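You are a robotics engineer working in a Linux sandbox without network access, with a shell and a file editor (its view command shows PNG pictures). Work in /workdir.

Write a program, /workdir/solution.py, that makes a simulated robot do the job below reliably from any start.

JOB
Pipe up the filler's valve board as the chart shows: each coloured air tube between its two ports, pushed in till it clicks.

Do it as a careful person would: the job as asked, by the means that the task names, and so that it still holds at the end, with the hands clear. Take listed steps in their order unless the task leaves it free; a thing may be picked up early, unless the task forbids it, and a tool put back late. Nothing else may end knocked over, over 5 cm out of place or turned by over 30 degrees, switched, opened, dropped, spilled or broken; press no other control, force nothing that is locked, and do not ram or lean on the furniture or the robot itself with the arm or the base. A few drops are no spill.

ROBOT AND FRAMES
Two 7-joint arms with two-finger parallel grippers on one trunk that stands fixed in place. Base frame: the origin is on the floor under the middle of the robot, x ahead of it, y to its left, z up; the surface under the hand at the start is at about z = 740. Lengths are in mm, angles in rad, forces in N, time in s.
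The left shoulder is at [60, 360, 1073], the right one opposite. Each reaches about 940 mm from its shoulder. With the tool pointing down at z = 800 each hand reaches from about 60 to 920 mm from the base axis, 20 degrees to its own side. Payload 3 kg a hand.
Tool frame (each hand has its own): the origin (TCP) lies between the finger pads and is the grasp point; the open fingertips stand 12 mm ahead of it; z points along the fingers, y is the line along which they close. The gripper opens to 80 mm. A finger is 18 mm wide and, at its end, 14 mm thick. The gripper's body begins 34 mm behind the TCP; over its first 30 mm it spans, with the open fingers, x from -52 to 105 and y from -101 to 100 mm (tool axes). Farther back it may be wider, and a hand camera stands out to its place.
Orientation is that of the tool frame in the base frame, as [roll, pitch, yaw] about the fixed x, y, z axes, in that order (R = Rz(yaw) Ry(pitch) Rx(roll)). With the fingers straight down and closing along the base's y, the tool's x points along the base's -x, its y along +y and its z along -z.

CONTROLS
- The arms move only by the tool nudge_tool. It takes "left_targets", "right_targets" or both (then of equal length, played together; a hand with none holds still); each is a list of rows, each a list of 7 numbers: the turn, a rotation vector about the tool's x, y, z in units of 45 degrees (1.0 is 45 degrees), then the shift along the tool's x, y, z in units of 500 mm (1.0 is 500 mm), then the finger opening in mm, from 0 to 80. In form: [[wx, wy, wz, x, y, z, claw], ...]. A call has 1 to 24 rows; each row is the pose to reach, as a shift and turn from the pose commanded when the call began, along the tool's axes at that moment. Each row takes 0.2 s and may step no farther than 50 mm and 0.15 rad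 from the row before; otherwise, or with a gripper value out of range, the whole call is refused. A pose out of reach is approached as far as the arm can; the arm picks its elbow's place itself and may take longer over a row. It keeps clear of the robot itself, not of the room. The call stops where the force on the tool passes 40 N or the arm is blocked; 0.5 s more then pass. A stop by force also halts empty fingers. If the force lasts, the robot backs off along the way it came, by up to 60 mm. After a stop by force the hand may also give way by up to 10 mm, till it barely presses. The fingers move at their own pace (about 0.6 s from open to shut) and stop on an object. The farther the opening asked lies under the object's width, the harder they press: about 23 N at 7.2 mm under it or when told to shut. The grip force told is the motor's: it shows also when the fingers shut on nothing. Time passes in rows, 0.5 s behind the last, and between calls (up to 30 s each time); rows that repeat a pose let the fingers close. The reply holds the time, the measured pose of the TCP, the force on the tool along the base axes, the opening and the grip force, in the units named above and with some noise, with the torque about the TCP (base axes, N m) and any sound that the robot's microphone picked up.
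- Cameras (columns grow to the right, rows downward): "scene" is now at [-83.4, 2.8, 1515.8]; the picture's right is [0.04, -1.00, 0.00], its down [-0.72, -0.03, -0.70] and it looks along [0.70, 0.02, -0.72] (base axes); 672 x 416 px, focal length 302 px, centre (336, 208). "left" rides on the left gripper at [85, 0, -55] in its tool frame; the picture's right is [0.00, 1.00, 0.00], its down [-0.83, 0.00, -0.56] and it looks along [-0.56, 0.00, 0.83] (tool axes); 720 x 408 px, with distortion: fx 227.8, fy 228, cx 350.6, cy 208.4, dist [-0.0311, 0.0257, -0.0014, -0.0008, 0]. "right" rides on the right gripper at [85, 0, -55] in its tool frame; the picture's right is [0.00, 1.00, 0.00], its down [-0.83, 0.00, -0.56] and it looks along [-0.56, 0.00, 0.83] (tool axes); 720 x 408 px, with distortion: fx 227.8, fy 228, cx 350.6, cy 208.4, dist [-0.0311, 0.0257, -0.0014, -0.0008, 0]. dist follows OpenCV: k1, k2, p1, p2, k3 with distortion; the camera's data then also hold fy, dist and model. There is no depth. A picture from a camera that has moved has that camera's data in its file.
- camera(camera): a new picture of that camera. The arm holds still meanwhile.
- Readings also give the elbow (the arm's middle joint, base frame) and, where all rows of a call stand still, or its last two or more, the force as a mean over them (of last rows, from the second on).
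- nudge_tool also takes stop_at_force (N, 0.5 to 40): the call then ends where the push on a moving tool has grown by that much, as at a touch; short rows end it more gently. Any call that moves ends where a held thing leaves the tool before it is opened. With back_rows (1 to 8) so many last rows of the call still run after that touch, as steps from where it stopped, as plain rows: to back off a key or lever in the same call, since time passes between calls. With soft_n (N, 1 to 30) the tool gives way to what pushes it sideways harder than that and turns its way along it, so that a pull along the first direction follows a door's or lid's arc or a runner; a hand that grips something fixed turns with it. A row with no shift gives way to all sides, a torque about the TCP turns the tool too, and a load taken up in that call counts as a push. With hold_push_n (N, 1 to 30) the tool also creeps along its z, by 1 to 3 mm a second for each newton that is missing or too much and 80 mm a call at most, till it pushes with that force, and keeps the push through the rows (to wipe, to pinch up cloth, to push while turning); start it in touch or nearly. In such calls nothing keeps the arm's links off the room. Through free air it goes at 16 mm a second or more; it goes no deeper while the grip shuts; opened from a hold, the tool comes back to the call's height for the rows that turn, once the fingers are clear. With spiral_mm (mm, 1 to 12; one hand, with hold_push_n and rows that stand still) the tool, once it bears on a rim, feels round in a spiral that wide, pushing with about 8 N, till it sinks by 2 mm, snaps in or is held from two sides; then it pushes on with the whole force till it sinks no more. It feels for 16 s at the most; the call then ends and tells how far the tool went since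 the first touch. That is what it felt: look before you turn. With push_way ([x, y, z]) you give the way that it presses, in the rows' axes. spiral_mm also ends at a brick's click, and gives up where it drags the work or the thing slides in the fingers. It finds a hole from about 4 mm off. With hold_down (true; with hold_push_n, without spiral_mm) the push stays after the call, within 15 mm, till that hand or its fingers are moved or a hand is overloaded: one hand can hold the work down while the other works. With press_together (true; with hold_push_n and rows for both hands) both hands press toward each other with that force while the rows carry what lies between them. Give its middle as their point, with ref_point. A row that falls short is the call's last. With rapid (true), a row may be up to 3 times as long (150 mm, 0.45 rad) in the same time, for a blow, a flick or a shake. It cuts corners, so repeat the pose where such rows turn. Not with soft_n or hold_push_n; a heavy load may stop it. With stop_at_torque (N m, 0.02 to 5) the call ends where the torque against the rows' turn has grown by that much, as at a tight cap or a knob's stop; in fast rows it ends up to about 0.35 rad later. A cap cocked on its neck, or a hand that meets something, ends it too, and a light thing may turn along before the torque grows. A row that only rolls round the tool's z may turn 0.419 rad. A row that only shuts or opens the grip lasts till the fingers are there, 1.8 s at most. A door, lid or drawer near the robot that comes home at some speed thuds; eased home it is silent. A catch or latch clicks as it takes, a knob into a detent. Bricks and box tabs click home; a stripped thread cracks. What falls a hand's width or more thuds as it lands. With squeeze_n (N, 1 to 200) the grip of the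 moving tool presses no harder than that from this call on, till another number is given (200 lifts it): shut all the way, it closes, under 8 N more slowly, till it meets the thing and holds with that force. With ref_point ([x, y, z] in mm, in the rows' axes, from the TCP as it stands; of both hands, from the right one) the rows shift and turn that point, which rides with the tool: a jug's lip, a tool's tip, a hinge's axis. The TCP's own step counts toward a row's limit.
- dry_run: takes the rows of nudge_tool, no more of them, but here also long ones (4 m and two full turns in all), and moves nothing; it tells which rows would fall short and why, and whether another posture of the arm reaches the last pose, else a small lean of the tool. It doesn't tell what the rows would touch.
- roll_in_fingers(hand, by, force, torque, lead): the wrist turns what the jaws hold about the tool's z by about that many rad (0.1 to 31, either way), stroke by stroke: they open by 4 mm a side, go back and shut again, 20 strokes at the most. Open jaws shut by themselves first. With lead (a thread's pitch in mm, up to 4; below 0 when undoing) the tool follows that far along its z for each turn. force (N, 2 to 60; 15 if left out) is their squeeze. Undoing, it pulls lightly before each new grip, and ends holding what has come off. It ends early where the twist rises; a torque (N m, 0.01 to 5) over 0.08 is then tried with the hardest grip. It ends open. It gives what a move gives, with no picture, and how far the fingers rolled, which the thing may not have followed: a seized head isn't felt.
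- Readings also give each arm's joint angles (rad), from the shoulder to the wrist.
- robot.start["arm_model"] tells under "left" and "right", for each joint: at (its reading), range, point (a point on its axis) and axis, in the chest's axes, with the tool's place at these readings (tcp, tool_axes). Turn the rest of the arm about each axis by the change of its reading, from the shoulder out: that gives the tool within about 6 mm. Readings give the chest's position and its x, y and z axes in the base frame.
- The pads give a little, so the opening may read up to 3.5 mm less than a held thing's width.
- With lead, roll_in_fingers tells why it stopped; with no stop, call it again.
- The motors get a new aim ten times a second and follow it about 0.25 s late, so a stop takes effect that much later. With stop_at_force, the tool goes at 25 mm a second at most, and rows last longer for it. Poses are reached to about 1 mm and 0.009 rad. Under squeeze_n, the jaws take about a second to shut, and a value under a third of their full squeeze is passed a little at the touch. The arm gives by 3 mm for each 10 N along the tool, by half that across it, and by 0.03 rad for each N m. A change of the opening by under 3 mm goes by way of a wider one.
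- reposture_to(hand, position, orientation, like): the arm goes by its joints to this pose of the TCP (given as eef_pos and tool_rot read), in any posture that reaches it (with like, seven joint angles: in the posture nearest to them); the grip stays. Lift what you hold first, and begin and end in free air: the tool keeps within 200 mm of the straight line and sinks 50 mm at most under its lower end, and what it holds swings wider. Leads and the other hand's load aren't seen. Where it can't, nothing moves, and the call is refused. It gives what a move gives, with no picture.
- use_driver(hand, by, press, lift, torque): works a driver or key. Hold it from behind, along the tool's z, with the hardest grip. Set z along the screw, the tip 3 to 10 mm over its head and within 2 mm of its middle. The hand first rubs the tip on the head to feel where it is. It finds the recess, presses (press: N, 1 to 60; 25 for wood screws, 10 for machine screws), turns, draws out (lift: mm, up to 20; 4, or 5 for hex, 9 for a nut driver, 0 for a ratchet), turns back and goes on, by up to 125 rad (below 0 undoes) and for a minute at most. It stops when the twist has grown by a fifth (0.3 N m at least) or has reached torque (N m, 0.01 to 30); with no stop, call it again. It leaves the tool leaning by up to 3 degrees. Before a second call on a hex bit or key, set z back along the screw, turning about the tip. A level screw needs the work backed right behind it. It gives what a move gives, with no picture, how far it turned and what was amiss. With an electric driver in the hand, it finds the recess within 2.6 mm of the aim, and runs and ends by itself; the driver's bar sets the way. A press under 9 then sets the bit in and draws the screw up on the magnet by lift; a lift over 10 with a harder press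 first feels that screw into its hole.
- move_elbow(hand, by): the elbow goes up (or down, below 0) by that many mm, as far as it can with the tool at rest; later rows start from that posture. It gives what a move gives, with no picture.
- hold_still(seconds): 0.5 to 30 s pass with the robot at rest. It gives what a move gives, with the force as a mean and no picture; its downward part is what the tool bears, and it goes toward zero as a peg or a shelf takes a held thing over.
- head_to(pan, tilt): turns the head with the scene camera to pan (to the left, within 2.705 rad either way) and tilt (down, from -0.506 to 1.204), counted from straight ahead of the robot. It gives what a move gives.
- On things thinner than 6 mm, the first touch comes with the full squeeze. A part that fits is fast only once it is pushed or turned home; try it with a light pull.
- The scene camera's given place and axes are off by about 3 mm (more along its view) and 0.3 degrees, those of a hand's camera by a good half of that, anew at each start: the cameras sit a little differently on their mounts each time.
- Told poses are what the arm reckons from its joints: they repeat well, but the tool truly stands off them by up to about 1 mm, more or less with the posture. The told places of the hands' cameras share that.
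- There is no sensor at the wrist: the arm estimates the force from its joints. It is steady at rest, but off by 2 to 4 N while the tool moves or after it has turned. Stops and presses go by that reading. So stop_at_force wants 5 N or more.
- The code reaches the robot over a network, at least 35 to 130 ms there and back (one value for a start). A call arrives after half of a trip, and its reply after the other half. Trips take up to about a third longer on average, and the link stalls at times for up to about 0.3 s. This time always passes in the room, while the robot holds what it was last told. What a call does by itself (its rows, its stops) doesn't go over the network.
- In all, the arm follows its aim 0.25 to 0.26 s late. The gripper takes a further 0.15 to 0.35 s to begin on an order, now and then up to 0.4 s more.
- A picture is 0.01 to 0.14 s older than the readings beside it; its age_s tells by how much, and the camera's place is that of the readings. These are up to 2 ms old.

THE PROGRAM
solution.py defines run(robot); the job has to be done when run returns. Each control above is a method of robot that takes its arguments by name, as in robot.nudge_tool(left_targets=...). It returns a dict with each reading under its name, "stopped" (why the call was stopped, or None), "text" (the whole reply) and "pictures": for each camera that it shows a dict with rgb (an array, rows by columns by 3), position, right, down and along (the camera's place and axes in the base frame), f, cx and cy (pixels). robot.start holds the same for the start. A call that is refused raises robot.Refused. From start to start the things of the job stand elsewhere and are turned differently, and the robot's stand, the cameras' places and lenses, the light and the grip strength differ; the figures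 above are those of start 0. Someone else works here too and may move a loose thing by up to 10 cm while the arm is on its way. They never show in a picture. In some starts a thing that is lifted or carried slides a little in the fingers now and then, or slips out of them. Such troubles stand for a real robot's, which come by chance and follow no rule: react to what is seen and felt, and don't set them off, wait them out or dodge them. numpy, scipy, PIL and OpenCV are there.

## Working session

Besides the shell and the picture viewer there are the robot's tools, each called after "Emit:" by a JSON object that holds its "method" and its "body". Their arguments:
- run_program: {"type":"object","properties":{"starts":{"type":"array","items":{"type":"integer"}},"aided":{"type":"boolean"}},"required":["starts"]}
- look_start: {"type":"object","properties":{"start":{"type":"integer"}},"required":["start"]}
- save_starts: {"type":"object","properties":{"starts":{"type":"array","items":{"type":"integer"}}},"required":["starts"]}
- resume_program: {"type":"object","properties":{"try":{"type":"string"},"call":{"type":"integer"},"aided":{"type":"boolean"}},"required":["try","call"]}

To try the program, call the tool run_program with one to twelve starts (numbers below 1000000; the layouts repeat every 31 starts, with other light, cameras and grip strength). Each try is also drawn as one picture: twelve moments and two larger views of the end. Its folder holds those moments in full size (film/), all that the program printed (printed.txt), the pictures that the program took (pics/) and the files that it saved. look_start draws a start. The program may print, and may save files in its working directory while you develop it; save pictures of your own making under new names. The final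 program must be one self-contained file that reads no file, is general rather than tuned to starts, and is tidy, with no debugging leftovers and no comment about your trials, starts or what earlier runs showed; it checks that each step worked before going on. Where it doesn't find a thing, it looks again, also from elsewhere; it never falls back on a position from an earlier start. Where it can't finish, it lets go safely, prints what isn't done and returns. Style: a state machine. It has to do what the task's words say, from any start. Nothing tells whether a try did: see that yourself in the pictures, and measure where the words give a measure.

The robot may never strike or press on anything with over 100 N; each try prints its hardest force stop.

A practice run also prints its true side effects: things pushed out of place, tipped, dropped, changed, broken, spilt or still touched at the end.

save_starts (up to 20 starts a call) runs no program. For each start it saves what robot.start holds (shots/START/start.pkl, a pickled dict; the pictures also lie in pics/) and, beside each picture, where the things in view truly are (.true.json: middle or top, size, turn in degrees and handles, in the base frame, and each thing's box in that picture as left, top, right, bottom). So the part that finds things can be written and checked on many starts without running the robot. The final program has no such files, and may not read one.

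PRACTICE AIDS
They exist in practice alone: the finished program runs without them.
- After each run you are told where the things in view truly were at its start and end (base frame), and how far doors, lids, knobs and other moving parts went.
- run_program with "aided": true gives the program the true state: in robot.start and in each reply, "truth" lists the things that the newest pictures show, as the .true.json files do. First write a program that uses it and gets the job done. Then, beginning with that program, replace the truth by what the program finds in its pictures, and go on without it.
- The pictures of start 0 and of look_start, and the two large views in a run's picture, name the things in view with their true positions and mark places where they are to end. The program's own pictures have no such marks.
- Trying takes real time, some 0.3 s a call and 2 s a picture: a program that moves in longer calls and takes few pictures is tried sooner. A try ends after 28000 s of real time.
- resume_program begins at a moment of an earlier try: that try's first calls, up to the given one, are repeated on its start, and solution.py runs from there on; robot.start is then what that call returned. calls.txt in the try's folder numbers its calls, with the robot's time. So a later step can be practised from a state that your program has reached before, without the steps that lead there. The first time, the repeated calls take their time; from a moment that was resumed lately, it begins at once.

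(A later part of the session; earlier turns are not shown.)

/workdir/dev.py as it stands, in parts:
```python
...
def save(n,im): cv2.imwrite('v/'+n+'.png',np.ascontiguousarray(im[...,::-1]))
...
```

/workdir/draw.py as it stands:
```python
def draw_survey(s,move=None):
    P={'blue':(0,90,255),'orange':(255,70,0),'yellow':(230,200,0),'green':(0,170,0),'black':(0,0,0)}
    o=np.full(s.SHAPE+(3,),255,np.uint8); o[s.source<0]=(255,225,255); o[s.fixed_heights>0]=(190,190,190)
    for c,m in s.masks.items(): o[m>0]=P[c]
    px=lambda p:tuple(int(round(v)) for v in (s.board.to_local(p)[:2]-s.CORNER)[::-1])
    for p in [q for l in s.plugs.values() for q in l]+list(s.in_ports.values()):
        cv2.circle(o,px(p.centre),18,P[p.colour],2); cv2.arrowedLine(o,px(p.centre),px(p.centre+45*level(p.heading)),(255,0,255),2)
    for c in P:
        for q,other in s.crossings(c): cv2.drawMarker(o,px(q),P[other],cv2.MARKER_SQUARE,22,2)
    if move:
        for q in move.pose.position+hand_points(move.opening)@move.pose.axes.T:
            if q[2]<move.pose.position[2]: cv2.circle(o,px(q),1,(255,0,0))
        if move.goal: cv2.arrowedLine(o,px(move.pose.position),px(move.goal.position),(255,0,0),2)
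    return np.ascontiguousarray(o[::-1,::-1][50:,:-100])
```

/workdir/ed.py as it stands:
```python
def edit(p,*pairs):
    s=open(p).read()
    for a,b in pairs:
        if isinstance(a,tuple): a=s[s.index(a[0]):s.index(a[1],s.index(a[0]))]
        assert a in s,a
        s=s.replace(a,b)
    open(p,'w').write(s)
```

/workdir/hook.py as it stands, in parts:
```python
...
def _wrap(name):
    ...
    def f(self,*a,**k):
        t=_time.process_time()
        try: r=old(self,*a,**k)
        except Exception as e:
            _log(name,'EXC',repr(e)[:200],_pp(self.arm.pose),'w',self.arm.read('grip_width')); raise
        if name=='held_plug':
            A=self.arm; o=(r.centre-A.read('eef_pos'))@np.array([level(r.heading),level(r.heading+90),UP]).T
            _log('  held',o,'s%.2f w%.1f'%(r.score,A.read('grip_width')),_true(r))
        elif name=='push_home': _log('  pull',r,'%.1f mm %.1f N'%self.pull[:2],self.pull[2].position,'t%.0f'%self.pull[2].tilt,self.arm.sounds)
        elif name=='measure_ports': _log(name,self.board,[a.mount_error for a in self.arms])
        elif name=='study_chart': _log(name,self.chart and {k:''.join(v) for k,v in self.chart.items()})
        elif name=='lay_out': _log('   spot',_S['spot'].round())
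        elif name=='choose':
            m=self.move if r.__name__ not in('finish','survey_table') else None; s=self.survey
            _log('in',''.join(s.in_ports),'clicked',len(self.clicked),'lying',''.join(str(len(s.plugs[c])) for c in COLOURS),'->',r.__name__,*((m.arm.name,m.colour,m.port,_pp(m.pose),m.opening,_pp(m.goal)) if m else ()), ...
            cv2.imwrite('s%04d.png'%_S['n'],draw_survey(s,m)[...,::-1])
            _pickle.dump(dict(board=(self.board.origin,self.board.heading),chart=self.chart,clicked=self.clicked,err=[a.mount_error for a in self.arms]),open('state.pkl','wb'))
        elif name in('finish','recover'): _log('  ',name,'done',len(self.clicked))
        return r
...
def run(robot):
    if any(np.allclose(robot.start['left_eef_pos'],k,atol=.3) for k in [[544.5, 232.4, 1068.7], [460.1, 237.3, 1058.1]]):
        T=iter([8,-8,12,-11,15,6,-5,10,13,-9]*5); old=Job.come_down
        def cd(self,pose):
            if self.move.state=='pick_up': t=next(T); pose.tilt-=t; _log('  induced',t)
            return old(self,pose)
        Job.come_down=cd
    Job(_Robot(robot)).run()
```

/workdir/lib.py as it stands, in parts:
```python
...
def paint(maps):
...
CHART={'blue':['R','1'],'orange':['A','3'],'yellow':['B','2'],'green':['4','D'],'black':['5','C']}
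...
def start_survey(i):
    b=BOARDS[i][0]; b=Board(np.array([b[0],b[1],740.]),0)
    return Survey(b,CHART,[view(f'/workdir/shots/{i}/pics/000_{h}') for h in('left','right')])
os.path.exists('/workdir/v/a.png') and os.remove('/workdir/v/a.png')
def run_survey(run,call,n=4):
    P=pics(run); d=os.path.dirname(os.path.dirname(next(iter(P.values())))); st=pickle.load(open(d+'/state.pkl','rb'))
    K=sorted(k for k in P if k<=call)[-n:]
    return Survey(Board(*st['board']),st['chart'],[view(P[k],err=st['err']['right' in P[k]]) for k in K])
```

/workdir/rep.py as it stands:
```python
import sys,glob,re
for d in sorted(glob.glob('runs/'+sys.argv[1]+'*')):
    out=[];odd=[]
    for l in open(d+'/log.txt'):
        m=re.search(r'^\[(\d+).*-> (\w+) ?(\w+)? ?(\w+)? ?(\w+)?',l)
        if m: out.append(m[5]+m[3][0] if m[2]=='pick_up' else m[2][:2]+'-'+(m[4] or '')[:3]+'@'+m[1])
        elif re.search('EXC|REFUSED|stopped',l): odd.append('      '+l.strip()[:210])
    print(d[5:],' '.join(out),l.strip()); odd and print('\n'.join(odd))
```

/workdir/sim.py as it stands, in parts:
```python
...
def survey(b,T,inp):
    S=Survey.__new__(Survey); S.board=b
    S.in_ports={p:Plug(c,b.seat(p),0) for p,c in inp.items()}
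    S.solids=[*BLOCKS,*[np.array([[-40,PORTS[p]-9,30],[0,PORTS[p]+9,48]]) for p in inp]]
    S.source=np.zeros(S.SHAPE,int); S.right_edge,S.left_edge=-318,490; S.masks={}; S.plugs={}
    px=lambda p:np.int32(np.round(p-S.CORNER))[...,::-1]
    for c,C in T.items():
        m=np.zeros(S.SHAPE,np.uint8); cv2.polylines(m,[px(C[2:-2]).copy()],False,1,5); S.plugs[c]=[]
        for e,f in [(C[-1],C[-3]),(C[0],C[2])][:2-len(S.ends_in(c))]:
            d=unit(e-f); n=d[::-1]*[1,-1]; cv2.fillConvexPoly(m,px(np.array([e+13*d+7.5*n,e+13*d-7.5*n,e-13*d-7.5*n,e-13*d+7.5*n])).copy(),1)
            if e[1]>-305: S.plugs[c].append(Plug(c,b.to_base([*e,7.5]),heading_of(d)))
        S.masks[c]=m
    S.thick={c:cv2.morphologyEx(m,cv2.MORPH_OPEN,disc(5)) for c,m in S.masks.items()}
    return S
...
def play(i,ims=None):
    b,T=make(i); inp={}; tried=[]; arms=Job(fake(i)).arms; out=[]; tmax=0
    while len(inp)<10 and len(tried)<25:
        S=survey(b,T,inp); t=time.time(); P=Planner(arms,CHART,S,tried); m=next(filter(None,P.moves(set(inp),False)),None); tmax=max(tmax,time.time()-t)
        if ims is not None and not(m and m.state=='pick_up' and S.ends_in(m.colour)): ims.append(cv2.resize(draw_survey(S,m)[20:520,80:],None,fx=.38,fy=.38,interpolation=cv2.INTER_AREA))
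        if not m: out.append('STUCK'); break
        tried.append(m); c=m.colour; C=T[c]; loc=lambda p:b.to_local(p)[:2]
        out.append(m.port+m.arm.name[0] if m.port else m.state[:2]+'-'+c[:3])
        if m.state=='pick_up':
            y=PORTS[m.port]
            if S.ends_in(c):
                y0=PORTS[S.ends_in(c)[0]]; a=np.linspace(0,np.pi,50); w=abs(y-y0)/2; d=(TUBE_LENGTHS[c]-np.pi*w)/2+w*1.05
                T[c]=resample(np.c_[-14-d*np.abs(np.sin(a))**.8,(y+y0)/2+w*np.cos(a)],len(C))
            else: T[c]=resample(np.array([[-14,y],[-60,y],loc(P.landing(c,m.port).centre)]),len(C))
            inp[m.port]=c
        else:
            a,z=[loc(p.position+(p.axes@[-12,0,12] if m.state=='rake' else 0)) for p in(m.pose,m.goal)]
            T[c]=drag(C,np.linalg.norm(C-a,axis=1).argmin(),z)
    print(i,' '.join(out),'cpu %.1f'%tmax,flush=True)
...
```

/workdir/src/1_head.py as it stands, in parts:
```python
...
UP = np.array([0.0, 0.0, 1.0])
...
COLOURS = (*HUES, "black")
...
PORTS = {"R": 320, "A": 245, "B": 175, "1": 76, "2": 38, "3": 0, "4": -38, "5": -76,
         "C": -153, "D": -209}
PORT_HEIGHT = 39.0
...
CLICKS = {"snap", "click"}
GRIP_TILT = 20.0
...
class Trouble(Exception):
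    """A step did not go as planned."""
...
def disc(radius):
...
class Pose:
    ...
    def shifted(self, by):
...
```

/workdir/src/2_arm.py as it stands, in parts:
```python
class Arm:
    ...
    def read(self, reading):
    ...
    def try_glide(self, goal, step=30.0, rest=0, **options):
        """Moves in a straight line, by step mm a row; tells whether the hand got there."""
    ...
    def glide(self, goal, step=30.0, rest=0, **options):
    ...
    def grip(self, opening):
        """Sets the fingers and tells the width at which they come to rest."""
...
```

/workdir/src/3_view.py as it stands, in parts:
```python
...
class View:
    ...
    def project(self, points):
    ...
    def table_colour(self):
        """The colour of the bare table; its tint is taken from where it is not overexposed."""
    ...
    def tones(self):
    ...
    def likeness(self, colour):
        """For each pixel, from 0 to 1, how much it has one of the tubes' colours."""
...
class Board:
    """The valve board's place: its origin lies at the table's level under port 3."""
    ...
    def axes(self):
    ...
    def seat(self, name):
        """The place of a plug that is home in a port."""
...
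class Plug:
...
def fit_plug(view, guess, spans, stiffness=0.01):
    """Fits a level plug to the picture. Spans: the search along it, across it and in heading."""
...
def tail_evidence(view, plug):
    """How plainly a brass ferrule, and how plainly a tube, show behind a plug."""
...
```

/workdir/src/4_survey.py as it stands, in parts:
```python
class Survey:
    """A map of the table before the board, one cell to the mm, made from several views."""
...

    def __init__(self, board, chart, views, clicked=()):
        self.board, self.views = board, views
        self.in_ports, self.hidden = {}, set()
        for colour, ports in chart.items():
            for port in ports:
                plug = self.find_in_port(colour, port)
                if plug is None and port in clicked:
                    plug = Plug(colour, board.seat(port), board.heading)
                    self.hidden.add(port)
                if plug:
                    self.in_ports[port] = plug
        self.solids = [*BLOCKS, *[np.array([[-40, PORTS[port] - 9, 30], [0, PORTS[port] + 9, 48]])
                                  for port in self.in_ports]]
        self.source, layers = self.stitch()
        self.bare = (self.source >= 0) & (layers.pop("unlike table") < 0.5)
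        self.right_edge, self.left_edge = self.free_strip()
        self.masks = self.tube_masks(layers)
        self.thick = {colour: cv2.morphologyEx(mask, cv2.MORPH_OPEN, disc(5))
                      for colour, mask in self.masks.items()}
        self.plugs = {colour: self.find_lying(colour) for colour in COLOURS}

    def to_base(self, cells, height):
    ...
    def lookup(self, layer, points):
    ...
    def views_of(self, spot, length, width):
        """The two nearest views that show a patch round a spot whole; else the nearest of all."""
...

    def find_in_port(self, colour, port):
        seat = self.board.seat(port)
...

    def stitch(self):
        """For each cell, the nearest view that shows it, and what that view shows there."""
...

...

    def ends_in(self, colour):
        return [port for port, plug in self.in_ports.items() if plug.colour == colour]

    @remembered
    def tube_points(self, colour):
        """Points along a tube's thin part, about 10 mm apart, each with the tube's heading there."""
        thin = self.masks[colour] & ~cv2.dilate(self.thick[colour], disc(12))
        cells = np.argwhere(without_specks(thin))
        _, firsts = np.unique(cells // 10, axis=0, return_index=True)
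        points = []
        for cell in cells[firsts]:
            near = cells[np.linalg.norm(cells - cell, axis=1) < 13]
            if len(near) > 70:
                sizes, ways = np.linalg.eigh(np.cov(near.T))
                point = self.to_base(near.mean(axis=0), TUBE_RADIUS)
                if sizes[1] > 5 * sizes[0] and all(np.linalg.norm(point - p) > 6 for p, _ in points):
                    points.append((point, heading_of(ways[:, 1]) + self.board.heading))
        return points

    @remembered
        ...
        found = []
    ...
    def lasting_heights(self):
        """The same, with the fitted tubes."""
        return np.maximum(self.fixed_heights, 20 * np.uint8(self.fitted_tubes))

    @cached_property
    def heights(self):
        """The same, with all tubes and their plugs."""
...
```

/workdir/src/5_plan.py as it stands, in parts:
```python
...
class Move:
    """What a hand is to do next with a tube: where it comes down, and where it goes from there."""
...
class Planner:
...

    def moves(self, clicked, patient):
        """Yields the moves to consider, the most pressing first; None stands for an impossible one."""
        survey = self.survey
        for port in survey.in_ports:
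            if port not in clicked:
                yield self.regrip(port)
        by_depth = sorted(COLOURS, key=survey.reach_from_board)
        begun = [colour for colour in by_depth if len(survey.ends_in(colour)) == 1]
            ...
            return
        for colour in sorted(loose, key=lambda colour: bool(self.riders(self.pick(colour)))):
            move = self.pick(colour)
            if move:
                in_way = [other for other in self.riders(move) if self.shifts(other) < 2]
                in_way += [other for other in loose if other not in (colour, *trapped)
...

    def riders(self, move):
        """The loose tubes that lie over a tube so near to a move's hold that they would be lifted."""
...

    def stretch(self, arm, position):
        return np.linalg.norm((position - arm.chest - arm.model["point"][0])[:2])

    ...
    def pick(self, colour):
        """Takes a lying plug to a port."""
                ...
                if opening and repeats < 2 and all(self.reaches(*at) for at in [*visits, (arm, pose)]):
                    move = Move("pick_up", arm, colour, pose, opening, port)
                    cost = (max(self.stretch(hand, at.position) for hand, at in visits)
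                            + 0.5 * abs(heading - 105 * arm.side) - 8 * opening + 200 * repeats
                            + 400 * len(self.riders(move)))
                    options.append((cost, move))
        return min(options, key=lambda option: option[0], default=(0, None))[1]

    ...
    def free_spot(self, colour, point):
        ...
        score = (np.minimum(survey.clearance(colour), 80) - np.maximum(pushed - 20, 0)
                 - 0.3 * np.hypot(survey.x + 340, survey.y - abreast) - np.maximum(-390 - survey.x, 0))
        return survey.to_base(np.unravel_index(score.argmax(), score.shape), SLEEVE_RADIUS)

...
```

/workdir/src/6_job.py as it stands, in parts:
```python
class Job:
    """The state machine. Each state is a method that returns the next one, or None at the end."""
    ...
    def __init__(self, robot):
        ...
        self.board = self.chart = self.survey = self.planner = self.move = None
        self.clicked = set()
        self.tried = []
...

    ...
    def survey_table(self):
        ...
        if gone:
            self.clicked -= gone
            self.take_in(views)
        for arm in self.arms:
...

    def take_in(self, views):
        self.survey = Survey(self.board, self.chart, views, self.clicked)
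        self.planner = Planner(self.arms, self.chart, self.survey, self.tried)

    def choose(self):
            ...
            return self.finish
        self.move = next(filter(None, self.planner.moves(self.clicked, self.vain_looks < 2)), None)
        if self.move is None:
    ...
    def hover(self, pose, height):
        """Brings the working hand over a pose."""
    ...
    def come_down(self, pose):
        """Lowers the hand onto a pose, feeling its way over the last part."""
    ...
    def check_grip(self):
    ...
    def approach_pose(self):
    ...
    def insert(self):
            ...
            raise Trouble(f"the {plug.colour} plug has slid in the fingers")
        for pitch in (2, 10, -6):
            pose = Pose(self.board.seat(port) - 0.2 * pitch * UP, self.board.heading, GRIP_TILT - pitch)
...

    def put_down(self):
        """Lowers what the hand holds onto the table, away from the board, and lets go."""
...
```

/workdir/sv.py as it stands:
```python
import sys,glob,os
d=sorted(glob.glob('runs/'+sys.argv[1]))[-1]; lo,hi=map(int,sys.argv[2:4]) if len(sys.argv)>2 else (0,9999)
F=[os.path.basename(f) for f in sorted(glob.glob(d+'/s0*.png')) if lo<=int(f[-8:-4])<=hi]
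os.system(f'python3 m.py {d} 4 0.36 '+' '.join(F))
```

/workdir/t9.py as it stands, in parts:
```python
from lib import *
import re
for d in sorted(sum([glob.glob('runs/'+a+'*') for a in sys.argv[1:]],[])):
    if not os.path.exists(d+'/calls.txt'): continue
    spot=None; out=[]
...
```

```bash
cd /workdir; python3 rep.py 011 | grep -v "sank and"| cut -c1-200; for s in 13 27; do grep -hE "induced|held|pull" runs/011_start$s/log.txt | sed 's/^\[[0-9 ]*\] *//' | tr '\n' ' ' | sed 's/induced/\n/g' | tr -s ' '; done
```

```text
011_start13 2r Bl 5r Cr re-bla@199 Al re-ora@259 re-ora@279 re-ora@299 3r sh-ora@352 Al Rl 1r 4r re-gre@518 Dr fi-0@577 [579 1027]    finish done 10
      [267 478] regrip EXC Trouble('the orange plug slipped out') [736. 150. 786.] h0 t20 w 0.0
      [287 512] regrip EXC Trouble('the orange plug slipped out') [736. 150. 786.] h0 t20 w 0.0
      [307 547] regrip EXC Trouble('the orange plug slipped out') [736. 150. 786.] h0 t20 w 0.0
011_start27 5r Cr sh-bla@129 sh-blu@152 Cr 4l Dr 2r Bl sh-yel@379 Bl 3l Al 1l Rl fi-0@587 [589 1050]    finish done 10
      [112 206] insert EXC Trouble('the black plug did not go into port C') [ 722. -147.  795.] h0 t23 w 14.0
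      [115 215]    nudge_tool stopped: row 8 (right hand): the force on the tool changed by as much as was asked [] [(([ 599.4, -146.7,  759.8]), ([ 0.4, -0.2,  0.7]))]
      [361 664] insert EXC Trouble('the yellow plug did not go into port B') [718. 179. 794.] h-0 t25 w 13.8
011_start31 sh-yel@43 ra-gre@66 sh-gre@87 ra-bla@112 5r Cr 2l Bl 3l Al 1l Rl su-0@413 su-0@421 su-0@429 fi-0@437 [439 720]    finish done 8
      [357 597]    nudge_tool stopped:  ['heard: thud, thud'] [(([ 450.2,  279.6, 1237.2]), ([-1.9, -0.6, -1.9]))]
011_start61 ra-gre@44 sh-yel@65 ra-bla@88 5r Cr Rl 1r Al 3r 4r Dr 2r Bl fi-0@458 [460 803]    finish done 10

 8 held [ 3.1 0.9 -8.3] s0.66 w14.0 err [-3.5 1.1 -1.2] tilt 98 pull True 1.8 mm 10.6 N [739.4 -56.6 784.3] t17 {'snap'} 
 -8 held [ 3.8 0.8 -8.3] s0.69 w14.0 err [0.3 1.1 0.6] tilt 82 nudge_tool stopped: row 3 (left hand): it sank and bears again, or is held from two sides [] [(([739.3, 79.8, 790.6]), ([-4.3, -0.9, -2.5]))] pull False 5.7 mm 4.5 N [739.3 79.8 790.6] t17 set() nudge_tool stopped: row 3 (left hand): it sank and bears again, or is held from two sides [] [(([742. , 78.7, 781.6]), ([-4.1, -1.1, -2.2]))] pull False 5.3 mm 4.0 N [742. 78.7 781.6] t8 set() pull True 2.1 mm 12.0 N [741.8 80.1 786.6] t25 {'snap'} 
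 12 held [ 5.5 0.7 -8.3] s0.31 w13.8 err [ 1.2 1. -2.1] tilt 104 nudge_tool stopped: row 3 (right hand): it sank and bears again, or is held from two sides [] [(([ 738.2, -171.1, 781. ]), ([-1.6, -5.5, -2.7]))] pull False 5.2 mm 1.9 N [ 738.2 -171.1 781. ] t17 set() pull True 2.7 mm 12.5 N [ 743.6 -171.1 785.2] t9 {'snap'} 
 -11 held [ 2.2 0.8 -8.3] s0.33 w14.0 err [1. 0.7 0.3] tilt 78 pull True 1.9 mm 14.0 N [ 741. -246.9 784.8] t17 set() pull True 0.9 mm 16.6 N [ 742.1 -247.9 790.8] t20 set() 
 15 held [ 7.9 0.9 -8.3] s0.62 w13.7 err [ 2.5 0.5 -0.5] tilt 107 pull True 3.1 mm 7.2 N [737. 151. 778.8] t18 set() 
 6 held [ 5.5 1.1 -8.3] s0.71 w13.8 err [-1.4 1.3 -2.1] tilt 97 pull True 2.0 mm 12.8 N [740. -94.9 785.2] t17 {'snap'} 
 -5 held [ 4.8 1.1 -8.3] s0.71 w14.0 err [1.5 0.4 1.1] tilt 85 pull True 1.0 mm 13.8 N [742.5 150.3 789.2] t16 {'snap'} 
 10 held [ 7.1 0.6 -8.3] s0.56 w13.7 err [ 3.2 1. -0.1] tilt 103 pull True 1.2 mm 15.4 N [741.5 225.2 784.8] t15 {'snap'} 
 13 held [ 6.2 1. -8.3] s0.61 w13.7 err [-0.2 0.8 -1.5] tilt 103 nudge_tool stopped: row 3 (right hand): it sank and bears again, or is held from two sides [] [(([736.4, -18.9, 782.1]), ([ 0.5, -2.6, -1.8]))] pull False 5.8 mm -1.5 N [736.4 -18.9 782.1] t16 set() pull True 2.4 mm 12.5 N [741.4 -19.2 785.4] t9 {'snap'} 
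 -9 held [ 3.9 1. -8.3] s0.57 w14.0 err [1.4 0.4 1. ] tilt 82 pull True 2.0 mm 12.5 N [ 740.1 -132.7 785. ] t17 set() pull True 0.0 mm 15.3 N [ 741.7 -133.8 791.3] t20 set() 
 8 held [ 2.2 0.8 -8.3] s0.55 w13.8 err [-2.6 1.1 -0.7] tilt 98 pull True 2.5 mm 11.4 N [ 741.1 -303.1 784.3] t17 {'snap'} 
 8 held [ 4.8 -0.3 -8.3] s0.31 w13.8 err [ 0.5 -0. -0.8] tilt 101 nudge_tool stopped: row 3 (right hand): it sank and bears again, or is held from two sides [] [(([739.4, -72.3, 792.8]), ([-0.3, 1. , 0.5]))] pull False 4.9 mm 2.7 N [739.4 -72.3 792.8] t17 set() pull True 1.8 mm 11.4 N [743.6 -71. 785.5] t9 {'snap'} 
 -8 held [ 1.8 -0.4 -8.3] s0.36 w14.0 err [-0.8 -0.1 -1.3] tilt 70 nudge_tool stopped: row 3 (right hand): it sank and bears again, or is held from two sides [] [(([ 739.1, -147.1, 794.4]), ([3. , 1.9, 2.2]))] pull False 5.9 mm 0.2 N [ 739.1 -147.1 794.4] t16 set() nudge_tool stopped: row 3 (right hand): it sank and bears again, or is held from two sides [] [(([ 750.4, -144.4, 779.1]), ([1. , 2.5, 3.5]))] pull False 5.1 mm 1.7 N [ 750.4 -144.4 779.1] t1 set() nudge_tool stopped: row 3 (right hand): it sank and bears again, or is held from two sides [] [(([ 739.5, -147. , 795. ]), ([3.4, 2.7, 2.4]))] pull False 5.8 mm 1.5 N [ 739.5 -147. 795. ] t23 set() 
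 12 held [ 5.9 -0.4 -8.3] s0.35 w13.8 err [ 1.1 0.2 -0.3] tilt 102 nudge_tool stopped: row 3 (right hand): it sank and bears again, or is held from two sides [] [(([ 738.9, -150.1, 792.6]), ([-1.7, 0.9, 1.3]))] pull False 5.8 mm 2.2 N [ 738.9 -150.1 792.6] t17 set() pull True 2.1 mm 11.0 N [ 743.2 -147.2 785.9] t9 {'snap'} 
 -11 held [ 1.1 -0.6 -8.3] s0.58 w13.8 err [-1.8 -1.5 0.8] tilt 81 pull False 4.2 mm 5.9 N [739.6 -32.8 788. ] t17 set() nudge_tool stopped: row 3 (left hand): it sank and bears again, or is held from two sides [] [(([740.8, -33.2, 790.7]), ([ 1.2, -2.2, -0.8]))] pull False 5.6 mm -0.5 N [740.8 -33.2 790.7] t9 set() pull True 2.0 mm 10.9 N [742.1 -33.8 785.3] t24 {'snap'} 
 15 held [ 6.6 -0.6 -8.3] s0.58 w13.8 err [ 0.3 -0.8 -1.4] tilt 105 nudge_tool stopped: row 3 (right hand): it sank and bears again, or is held from two sides [] [(([ 737.7, -202.3, 791.9]), ([ 0.3, -0.7, 2.3]))] pull False 5.0 mm 2.7 N [ 737.7 -202.3 791.9] t17 set() pull True 2.0 mm 10.9 N [ 741.5 -203.2 785.1] t8 {'snap'} 
 6 held [ 2.4 -0.5 -8.3] s0.67 w13.8 err [-2.8 0.3 0.1] tilt 96 pull True 2.2 mm 12.4 N [741.3 43. 786.5] t16 {'snap'} 
 -5 held [ 1.8 0.3 -8.3] s0.74 w13.8 err [-3.4 -0.7 -0.3] tilt 80 pull False 4.1 mm 6.2 N [737. 179.1 787.8] t17 set() nudge_tool stopped: row 3 (left hand): it sank and bears again, or is held from two sides [] [(([739.3, 189.5, 787.4]), ([-1.4, -1.6, -1. ]))] pull False 5.1 mm 1.1 N [739.3 189.5 787.4] t9 set() nudge_tool stopped: row 3 (left hand): it sank and bears again, or is held from two sides [] [(([736.4, 179.2, 794.5]), ([-2.9, 0.7, -1.8]))] pull False 5.5 mm 2.5 N [736.4 179.2 794.5] t25 set() 
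 10 held [ 3.5 -0.3 -8.3] s0.63 w13.8 err [-4.8 -1.1 -2.7] tilt 104 nudge_tool stopped: row 3 (left hand): it sank and bears again, or is held from two sides [] [(([735.9, 179.1, 789.9]), ([-3.1, -1.6, -0.6]))] pull False 5.6 mm 2.0 N [735.9 179.1 789.9] t17 set() pull True 2.5 mm 12.9 N [739.4 179.4 782.9] t9 {'snap'} 
 13 held [ 4.6 -0.1 -8.3] s0.66 w13.5 err [-3.4 -1.5 -2. ] tilt 103 nudge_tool stopped: row 3 (left hand): it sank and bears again, or is held from two sides [] [(([735.4, 4.3, 791.6]), ([-4. , 0.3, 2. ]))] pull False 5.2 mm 3.5 N [735.4 4.3 791.6] t17 set() pull True 2.2 mm 8.3 N [739.4 4.4 785.3] t9 {'snap'} 
 -9 held [ 1.1 -0.1 -8.3] s0.85 w13.8 err [-2.5 -1.5 0.4] tilt 84 pull True 0.5 mm 14.1 N [742. 249.6 789.4] t16 {'snap'} 
 8 held [ 5.8 -0.9 -8.3] s0.63 w13.8 err [-1.4 -0.6 -1. ] tilt 99 pull True 2.1 mm 11.9 N [738.5 80.3 785.1] t16 {'snap'} 
 -8 held [ 1.1 -0.3 -8.3] s0.67 w13.8 err [-2.2 -0.7 0.6] tilt 87 pull True 1.0 mm 15.9 N [742.3 324.7 788.8] t16 {'snap'} 
```

```bash
cd /workdir && sed -n '/^\[31[0-9]/,/^\[413/p' runs/011_start31/log.txt | cut -c1-150; python3 sv.py 011_start31 100 415
```

```text
[310 520] in 3B25C clicked 5 lying 21010 -> pick_up left orange A [369. 236. 756.] h134 t20 32  cpu 0.0
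[324 539]   held [ 4.2  0.3 -8.3] s0.69 w13.8 err [ 0.2 -0.   0.1] tilt 93
[327 546]    snap
[329 548]   pull True 2.3 mm 10.6 N [743.  249.6 786.8] t17 {'snap'}
[343 572] in A3B25C clicked 6 lying 20010 -> pick_up left blue 1 [475. 217. 756.] h88 t20 32  cpu 0.2
[357 597]    nudge_tool stopped:  ['heard: thud, thud'] [(([ 450.2,  279.6, 1237.2]), ([-1.9, -0.6, -1.9]))]
[361 604]    spot [384. 334. 748.]
[362 604]   held [ 4.2  0.3 -8.3] s0.58 w13.8 err [ 1.2  0.2 -1.4] tilt 95
[365 612]    snap
[367 614]   pull True 2.3 mm 13.8 N [743.5  80.6 785.8] t16 {'snap', 'thud'}
[381 638] in 1A3B25C clicked 7 lying 10000 -> pick_up left blue R [431. 348. 756.] h102 t20 32  cpu 0.0
[395 658]   held [ 4.8  0.1 -8.3] s0.57 w13.8 err [ 2.3 -0.9 -0.2] tilt 94
[398 665]    snap
[400 668]   pull True 2.6 mm 13.0 N [743.6 324.6 786.2] t17 {'snap'}
[413 688] in R1A3B25C clicked 8 lying 00000 -> survey_table cpu 0.0
```

View /workdir/v/a.png

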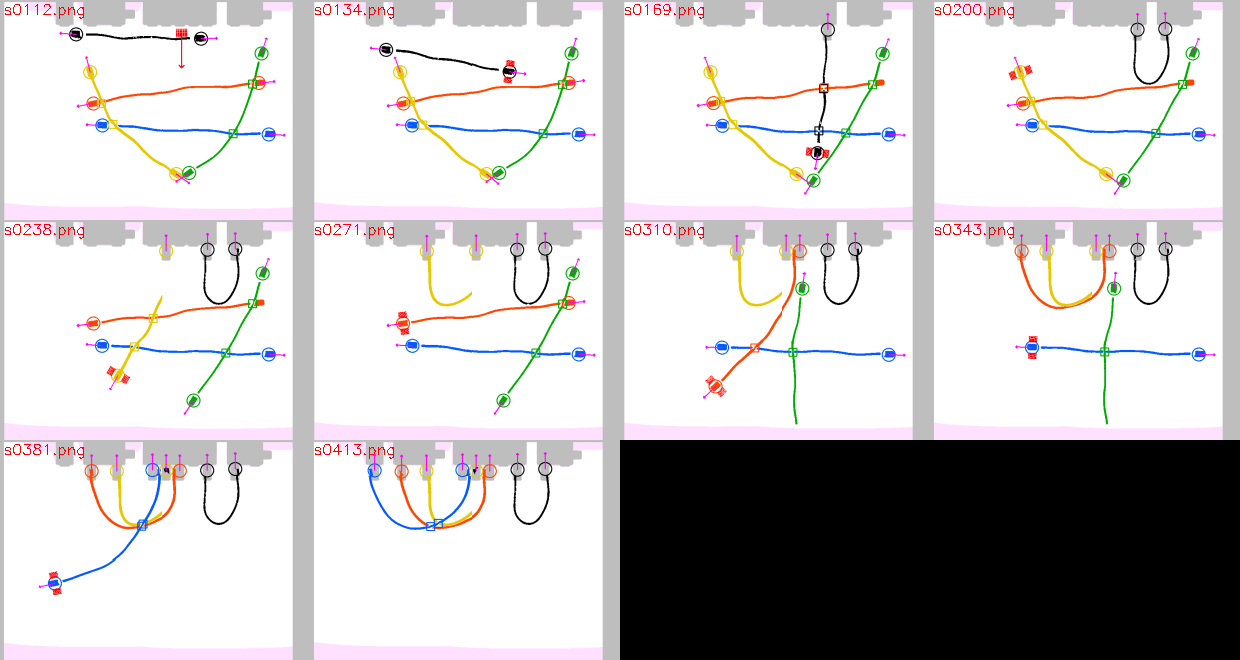

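```bash
cd /workdir && cat > t.py <<'E'
from lib import *
S=run_survey('011_start31',271); ims=[]
for v in S.views:
    if v.position[0]>500:
        c=v.project(S.board.to_base([-90,38,20])).astype(int); sl=np.s_[c[1]-90:c[1]+90,c[0]-130:c[0]+130]
        print(v.table_colour()); rel=np.clip(v.relative*200,0,255).astype(np.uint8)
        ims.append(np.hstack([v.rgb[sl],rel[sl],paint({c:v.likeness(c) for c in COLOURS})[sl]]))
        r=c[1]; x=c[0]-20+v.tones[1][r,c[0]-20:c[0]+20].argmax(); print(v.rgb[r,x-3:x+4].T,v.tones[0][r,x-3:x+4],v.tones[1][r,x-3:x+4])
save('a',np.vstack(ims))
E
python3 t.py
```

```text
[166.39 151.35 120.  ]
[[184 206 214 213 200 172 155]
 [149 165 173 171 159 137 129]
 [ 74  65  55  52  52  53  69]] [46.82 48.37 50.04 50.11 49.31 48.49 48.3 ] [0.4  0.51 0.58 0.6  0.58 0.51 0.35]
[204.62 180.   140.  ]
[[197 195 179 197 235 255 255]
 [170 164 137 146 184 214 218]
 [128 108  54  31  50  80 102]] [43.19 46.99 47.66 49.26 51.72 54.88 56.02] [0.06 0.2  0.48 0.65 0.62 0.52 0.4 ]
```

View /workdir/v/a.png

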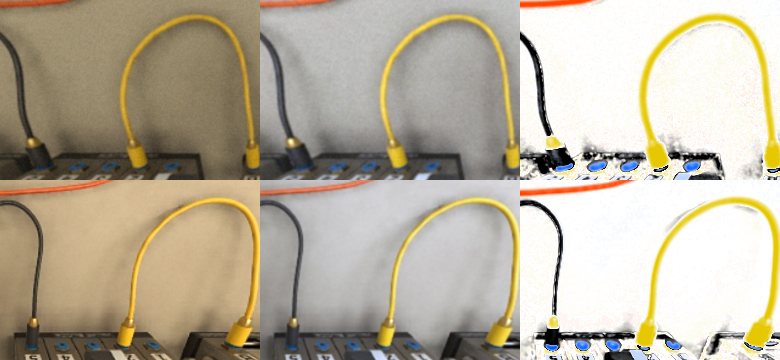

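```bash
cd /workdir && python3 - <<'E'
from ed import edit
edit('src/4_survey.py',
('''        return np.maximum(self.fixed_heights, 20 * np.uint8(self.fitted_tubes))
''','''        heights = np.maximum(self.fixed_heights, 20 * np.uint8(self.fitted_tubes))
        for port in self.in_ports:
            raised = (self.x > -100) & (np.abs(self.y - PORTS[port]) < 6)
            heights[raised] = np.maximum(heights[raised], PORT_HEIGHT)
        return heights
'''),
(('    @remembered\n    def crossings','    def gap'),'''    @remembered
    def lying_over(self, colour):
        """The tubes that lie over this one, and so part it in the map."""
        count, labels = cv2.connectedComponents(self.masks[colour])
        pieces = [np.argwhere(labels == label)[::3] for label in range(1, count)]
        covers = {**self.masks, "black": cv2.dilate(self.masks["black"], disc(12))}
        found = set()
        for one, another in combinations(pieces, 2):
            gaps, nearest = cKDTree(another).query(one)
            if gaps.min() < 70:
                gap = self.to_base(np.linspace(one[gaps.argmin()], another[nearest[gaps.argmin()]], 21), 0)
                found |= {other for other, cover in covers.items() if self.lookup(cover, gap).any()}
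        return [other for other in sorted(found - {colour})
                if colour != "black" or colour not in self.lying_over(other)]

'''))
edit('src/5_plan.py',
('bool(self.riders(self.pick(colour)))','bool(self.riders(colour))'),
('in self.riders(move) if','in self.riders(colour) if'),
(('    def riders(','    def stretch'),'''    def riders(self, colour):
        """The loose tubes that this one would lift with it."""
        return [other for other in self.survey.lying_over(colour) if not self.survey.ends_in(other)]

'''),
(('                    move = Move("pick_up"','        return min(options'),'''                    cost = (max(self.stretch(hand, at.position) for hand, at in visits)
                            + 0.5 * abs(heading - 105 * arm.side) - 8 * opening + 200 * repeats)
                    options.append((cost, Move("pick_up", arm, colour, pose, opening, port)))
'''),
('survey.x + 340','survey.x + 320'),('-390 - survey.x','-350 - survey.x'))
edit('src/6_job.py',
(('        for pitch in (2, 10, -6):','    def put_down'),'''        for pitch in (-2, -11, 7):
            pose = Pose(self.board.seat(port), self.board.heading, GRIP_TILT - pitch)
            pose = pose.shifted(-pose.axes @ offset)
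            arm.glide(pose.shifted(-24 * inward), step=15)
            arm.glide(pose.shifted(-12 * inward), step=6, rest=1)
            if self.push_home():
                return self.let_go
        raise Trouble(f"the {plug.colour} plug did not go into port {port}")

    def regrip(self):
        """Takes hold of a plug that sits in its port without having clicked, and pushes it on."""
        arm, move = self.arm, self.move
        arm.grip(move.opening)
        self.hover(move.pose, 50)
        self.come_down(move.pose)
        arm.grip(0)
        if self.push_home():
            return self.let_go
        arm.glide(self.approach_pose(), step=15)
        return self.insert

    def push_home(self):
        """Tells whether a pushed plug clicks and withstands a light pull; if not, draws it back."""
        arm, inward = self.arm, self.board.axes[0]
        self.check_grip()
        arm.sounds -= CLICKS
        arm.try_glide(arm.pose, rest=2, hold_push_n=20, spiral_mm=5, push_way=(arm.axes.T @ inward).tolist())
        pushed = arm.pose
        arm.glide(pushed.shifted(-5 * inward), step=2, rest=2)
        self.check_grip()
        given = (pushed.position - arm.read("eef_pos")) @ inward
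        self.pull = given, arm.read("contact_force") @ inward, pushed
        if arm.sounds & CLICKS and given < 4:
            self.clicked.add(self.move.port)
            arm.glide(pushed.shifted(-given * inward))
            return True
        arm.glide(pushed.shifted(-18 * inward), step=2)
        return False

    def let_go(self):
        arm = self.arm
        arm.grip(24)
        arm.glide(arm.pose.shifted(30 * UP - 3 * self.board.axes[0]), step=10)
        return self.survey_table

'''))
edit('draw.py',(("    for c in P:\n        for q,other","    if move:"),"    cv2.putText(o[::-1,::-1].copy(),'',(0,0),0,1,0)\n"),
("    cv2.putText(o[::-1,::-1].copy(),'',(0,0),0,1,0)\n",""),
("    return np.ascontiguousarray(o[::-1,::-1][50:,:-100])","    o=np.ascontiguousarray(o[::-1,::-1][50:,:-100])\n    return cv2.putText(o,' '.join(a[:3]+'/'+c[:3] for c in P for a in s.lying_over(c)),(20,590),0,1.2,(0,0,0),2)"))
E
./build.sh; python3 t8.py 010 011 >/dev/null; sed -n '/^\[22[0-9]/,/^\[352/p' runs/011_start13/log.txt | grep -E "\->|pull"| cut -c1-120
```

```text
[224 392] in B25C clicked 4 lying 22020 -> pick_up left orange A [535.  96. 756.] h82 t20 32  cpu 0.3
[246 441]   pull True 3.1 mm 7.2 N [737.  151.  778.8] t18 set()
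[259 464] in AB25C clicked 4 lying 21020 -> regrip left orange A [736. 150. 786.] h0 t20 24  cpu 0.0
[279 498] in AB25C clicked 4 lying 21020 -> regrip left orange A [736. 150. 786.] h0 t20 24  cpu 0.0
[299 533] in AB25C clicked 4 lying 21020 -> regrip left orange A [736. 150. 786.] h0 t20 24  cpu 0.0
[319 568] in AB25C clicked 4 lying 21020 -> pick_up right orange 3 [387. -90. 756.] h-116 t20 32  cpu 0.0
[338 595]   pull True 2.0 mm 12.8 N [740.  -94.9 785.2] t17 {'snap'}
[352 618] in 3B25C clicked 5 lying 21020 -> shift left orange None [659. 137. 754.] h30 t0 18 [451.  75. 754.] h120 t0 c
```

View /workdir/v/a.png

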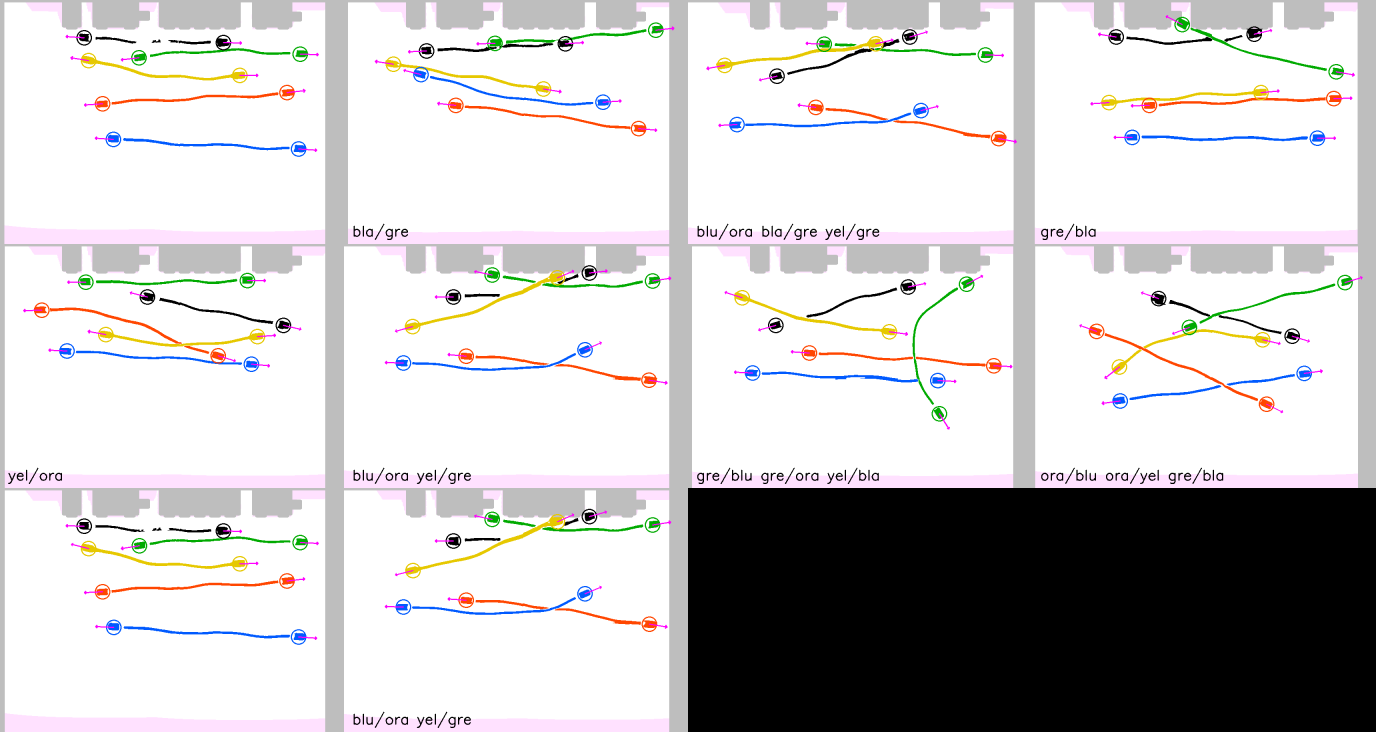

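```bash
cd /workdir && python3 - <<'E'
from ed import edit
edit('src/4_survey.py',
(('    def __init__(self, board, chart, views, clicked=()):','        self.solids ='),'''    def __init__(self, board, views, in_ports):
        self.board, self.views, self.in_ports = board, views, dict(in_ports)
        self.hidden = {port for port in in_ports if not self.shows_plug(port)}
'''),
(('    def find_in_port','    def stitch'),'''    def shows_plug(self, port):
        """Whether a plug that clicked into this port is seen there."""
        seat = self.board.seat(port)
        view = self.views_of(seat, 32, 10)[0]
        plug = fit_plug(view, Plug(self.in_ports[port], seat, self.board.heading), (5, 2, 0))
        ferrule, tube = tail_evidence(view, plug)
        return plug.score > 0.25 and ferrule > 0.25 or plug.score > 0.1 and min(ferrule, tube) > 0.5

'''),
('[port for port, plug in self.in_ports.items() if plug.colour == colour]','[port for port in self.in_ports if self.in_ports[port] == colour]'))
edit('src/5_plan.py',
('def moves(self, clicked, patient)','def moves(self, patient)'),
(('        for port in survey.in_ports:\n            if port not in clicked','        by_depth'),''),
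(('    def regrip(','    @remembered\n    def pick'),''))
edit('src/6_job.py',
('self.clicked = set()','self.clicked = {}'),
('            self.clicked -= gone\n','            self.clicked = {port: colour for port, colour in self.clicked.items() if port not in gone}\n'),
('Survey(self.board, self.chart, views, self.clicked)','Survey(self.board, views, self.clicked)'),
('moves(self.clicked, ','moves('),
(('    def regrip(','    def let_go'),'''    def push_home(self):
        """Tells whether a pushed plug clicks and withstands a light pull; if not, draws it back."""
        arm, move, inward = self.arm, self.move, self.board.axes[0]
        self.check_grip()
        arm.sounds -= CLICKS
        arm.try_glide(arm.pose, rest=2, hold_push_n=20, spiral_mm=5, push_way=(arm.axes.T @ inward).tolist())
        pushed = arm.pose
        arm.try_glide(pushed.shifted(-5 * inward), step=2, rest=2)
        given = (pushed.position - arm.read("eef_pos")) @ inward
        self.pull = given, arm.read("contact_force") @ inward, pushed
        if arm.sounds & CLICKS and (given < 4 or "pop" not in arm.sounds):
            self.clicked[move.port] = move.colour
            arm.try_glide(pushed.shifted(-given * inward))
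            return True
        self.check_grip()
        arm.glide(pushed.shifted(-18 * inward), step=2)
        return False

'''))
edit('lib.py',("Survey(b,CHART,[view(f'/workdir/shots/{i}/pics/000_{h}') for h in('left','right')])","Survey(b,[view(f'/workdir/shots/{i}/pics/000_{h}') for h in('left','right')],{})"),
("    return Survey(Board(*st['board']),st['chart'],[view(P[k],err=st['err']['right' in P[k]]) for k in K])",
"    import re\n    inp=[m[2] for m in re.finditer(r'\\[(\\d+) \\d+\\] in (\\w*) ',open(d+'/log.txt').read()) if int(m[1])<=call][-1]\n    return Survey(Board(*st['board']),[view(P[k],err=st['err']['right' in P[k]]) for k in K],{p:c for c in CHART for p in CHART[c] if p in inp})"))
edit('draw.py',('+list(s.in_ports.values())','+[Plug(c,s.board.seat(p),0) for p,c in s.in_ports.items() if p not in s.hidden]'))
edit('sim.py',('S.in_ports={p:Plug(c,b.seat(p),0) for p,c in inp.items()}','S.in_ports=dict(inp); S.hidden=set()'),('P.moves(set(inp),False)','P.moves(False)'))
edit('hook.py',("'clicked',len(self.clicked)","'hidden',''.join(s.hidden)"),(('    if any(np.allclose','    Job(_Robot'),''))
E
./build.sh; python3 t8.py 011; python3 sim.py 0 13
```

```text
runs/011_start13 True [761.58 -95.05 739.06] -316.0 492.0 22222
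runs/011_start27 True [759.29   5.39 741.  ] -318.0 494.0 22222
runs/011_start31 True [760.29   4.82 738.67] -316.0 490.0 22222
runs/011_start61 True [758.9  -93.89 737.79] -316.0 499.0 22222
0 sh-yel ra-gre ra-bla 5l Cr sh-gre 3l Al 1l Rl sh-yel 2l Bl 4l Dr cpu 0.5
13 5r Cr 2r Bl Al 3r 1r Rl 4r Dr cpu 0.3
```

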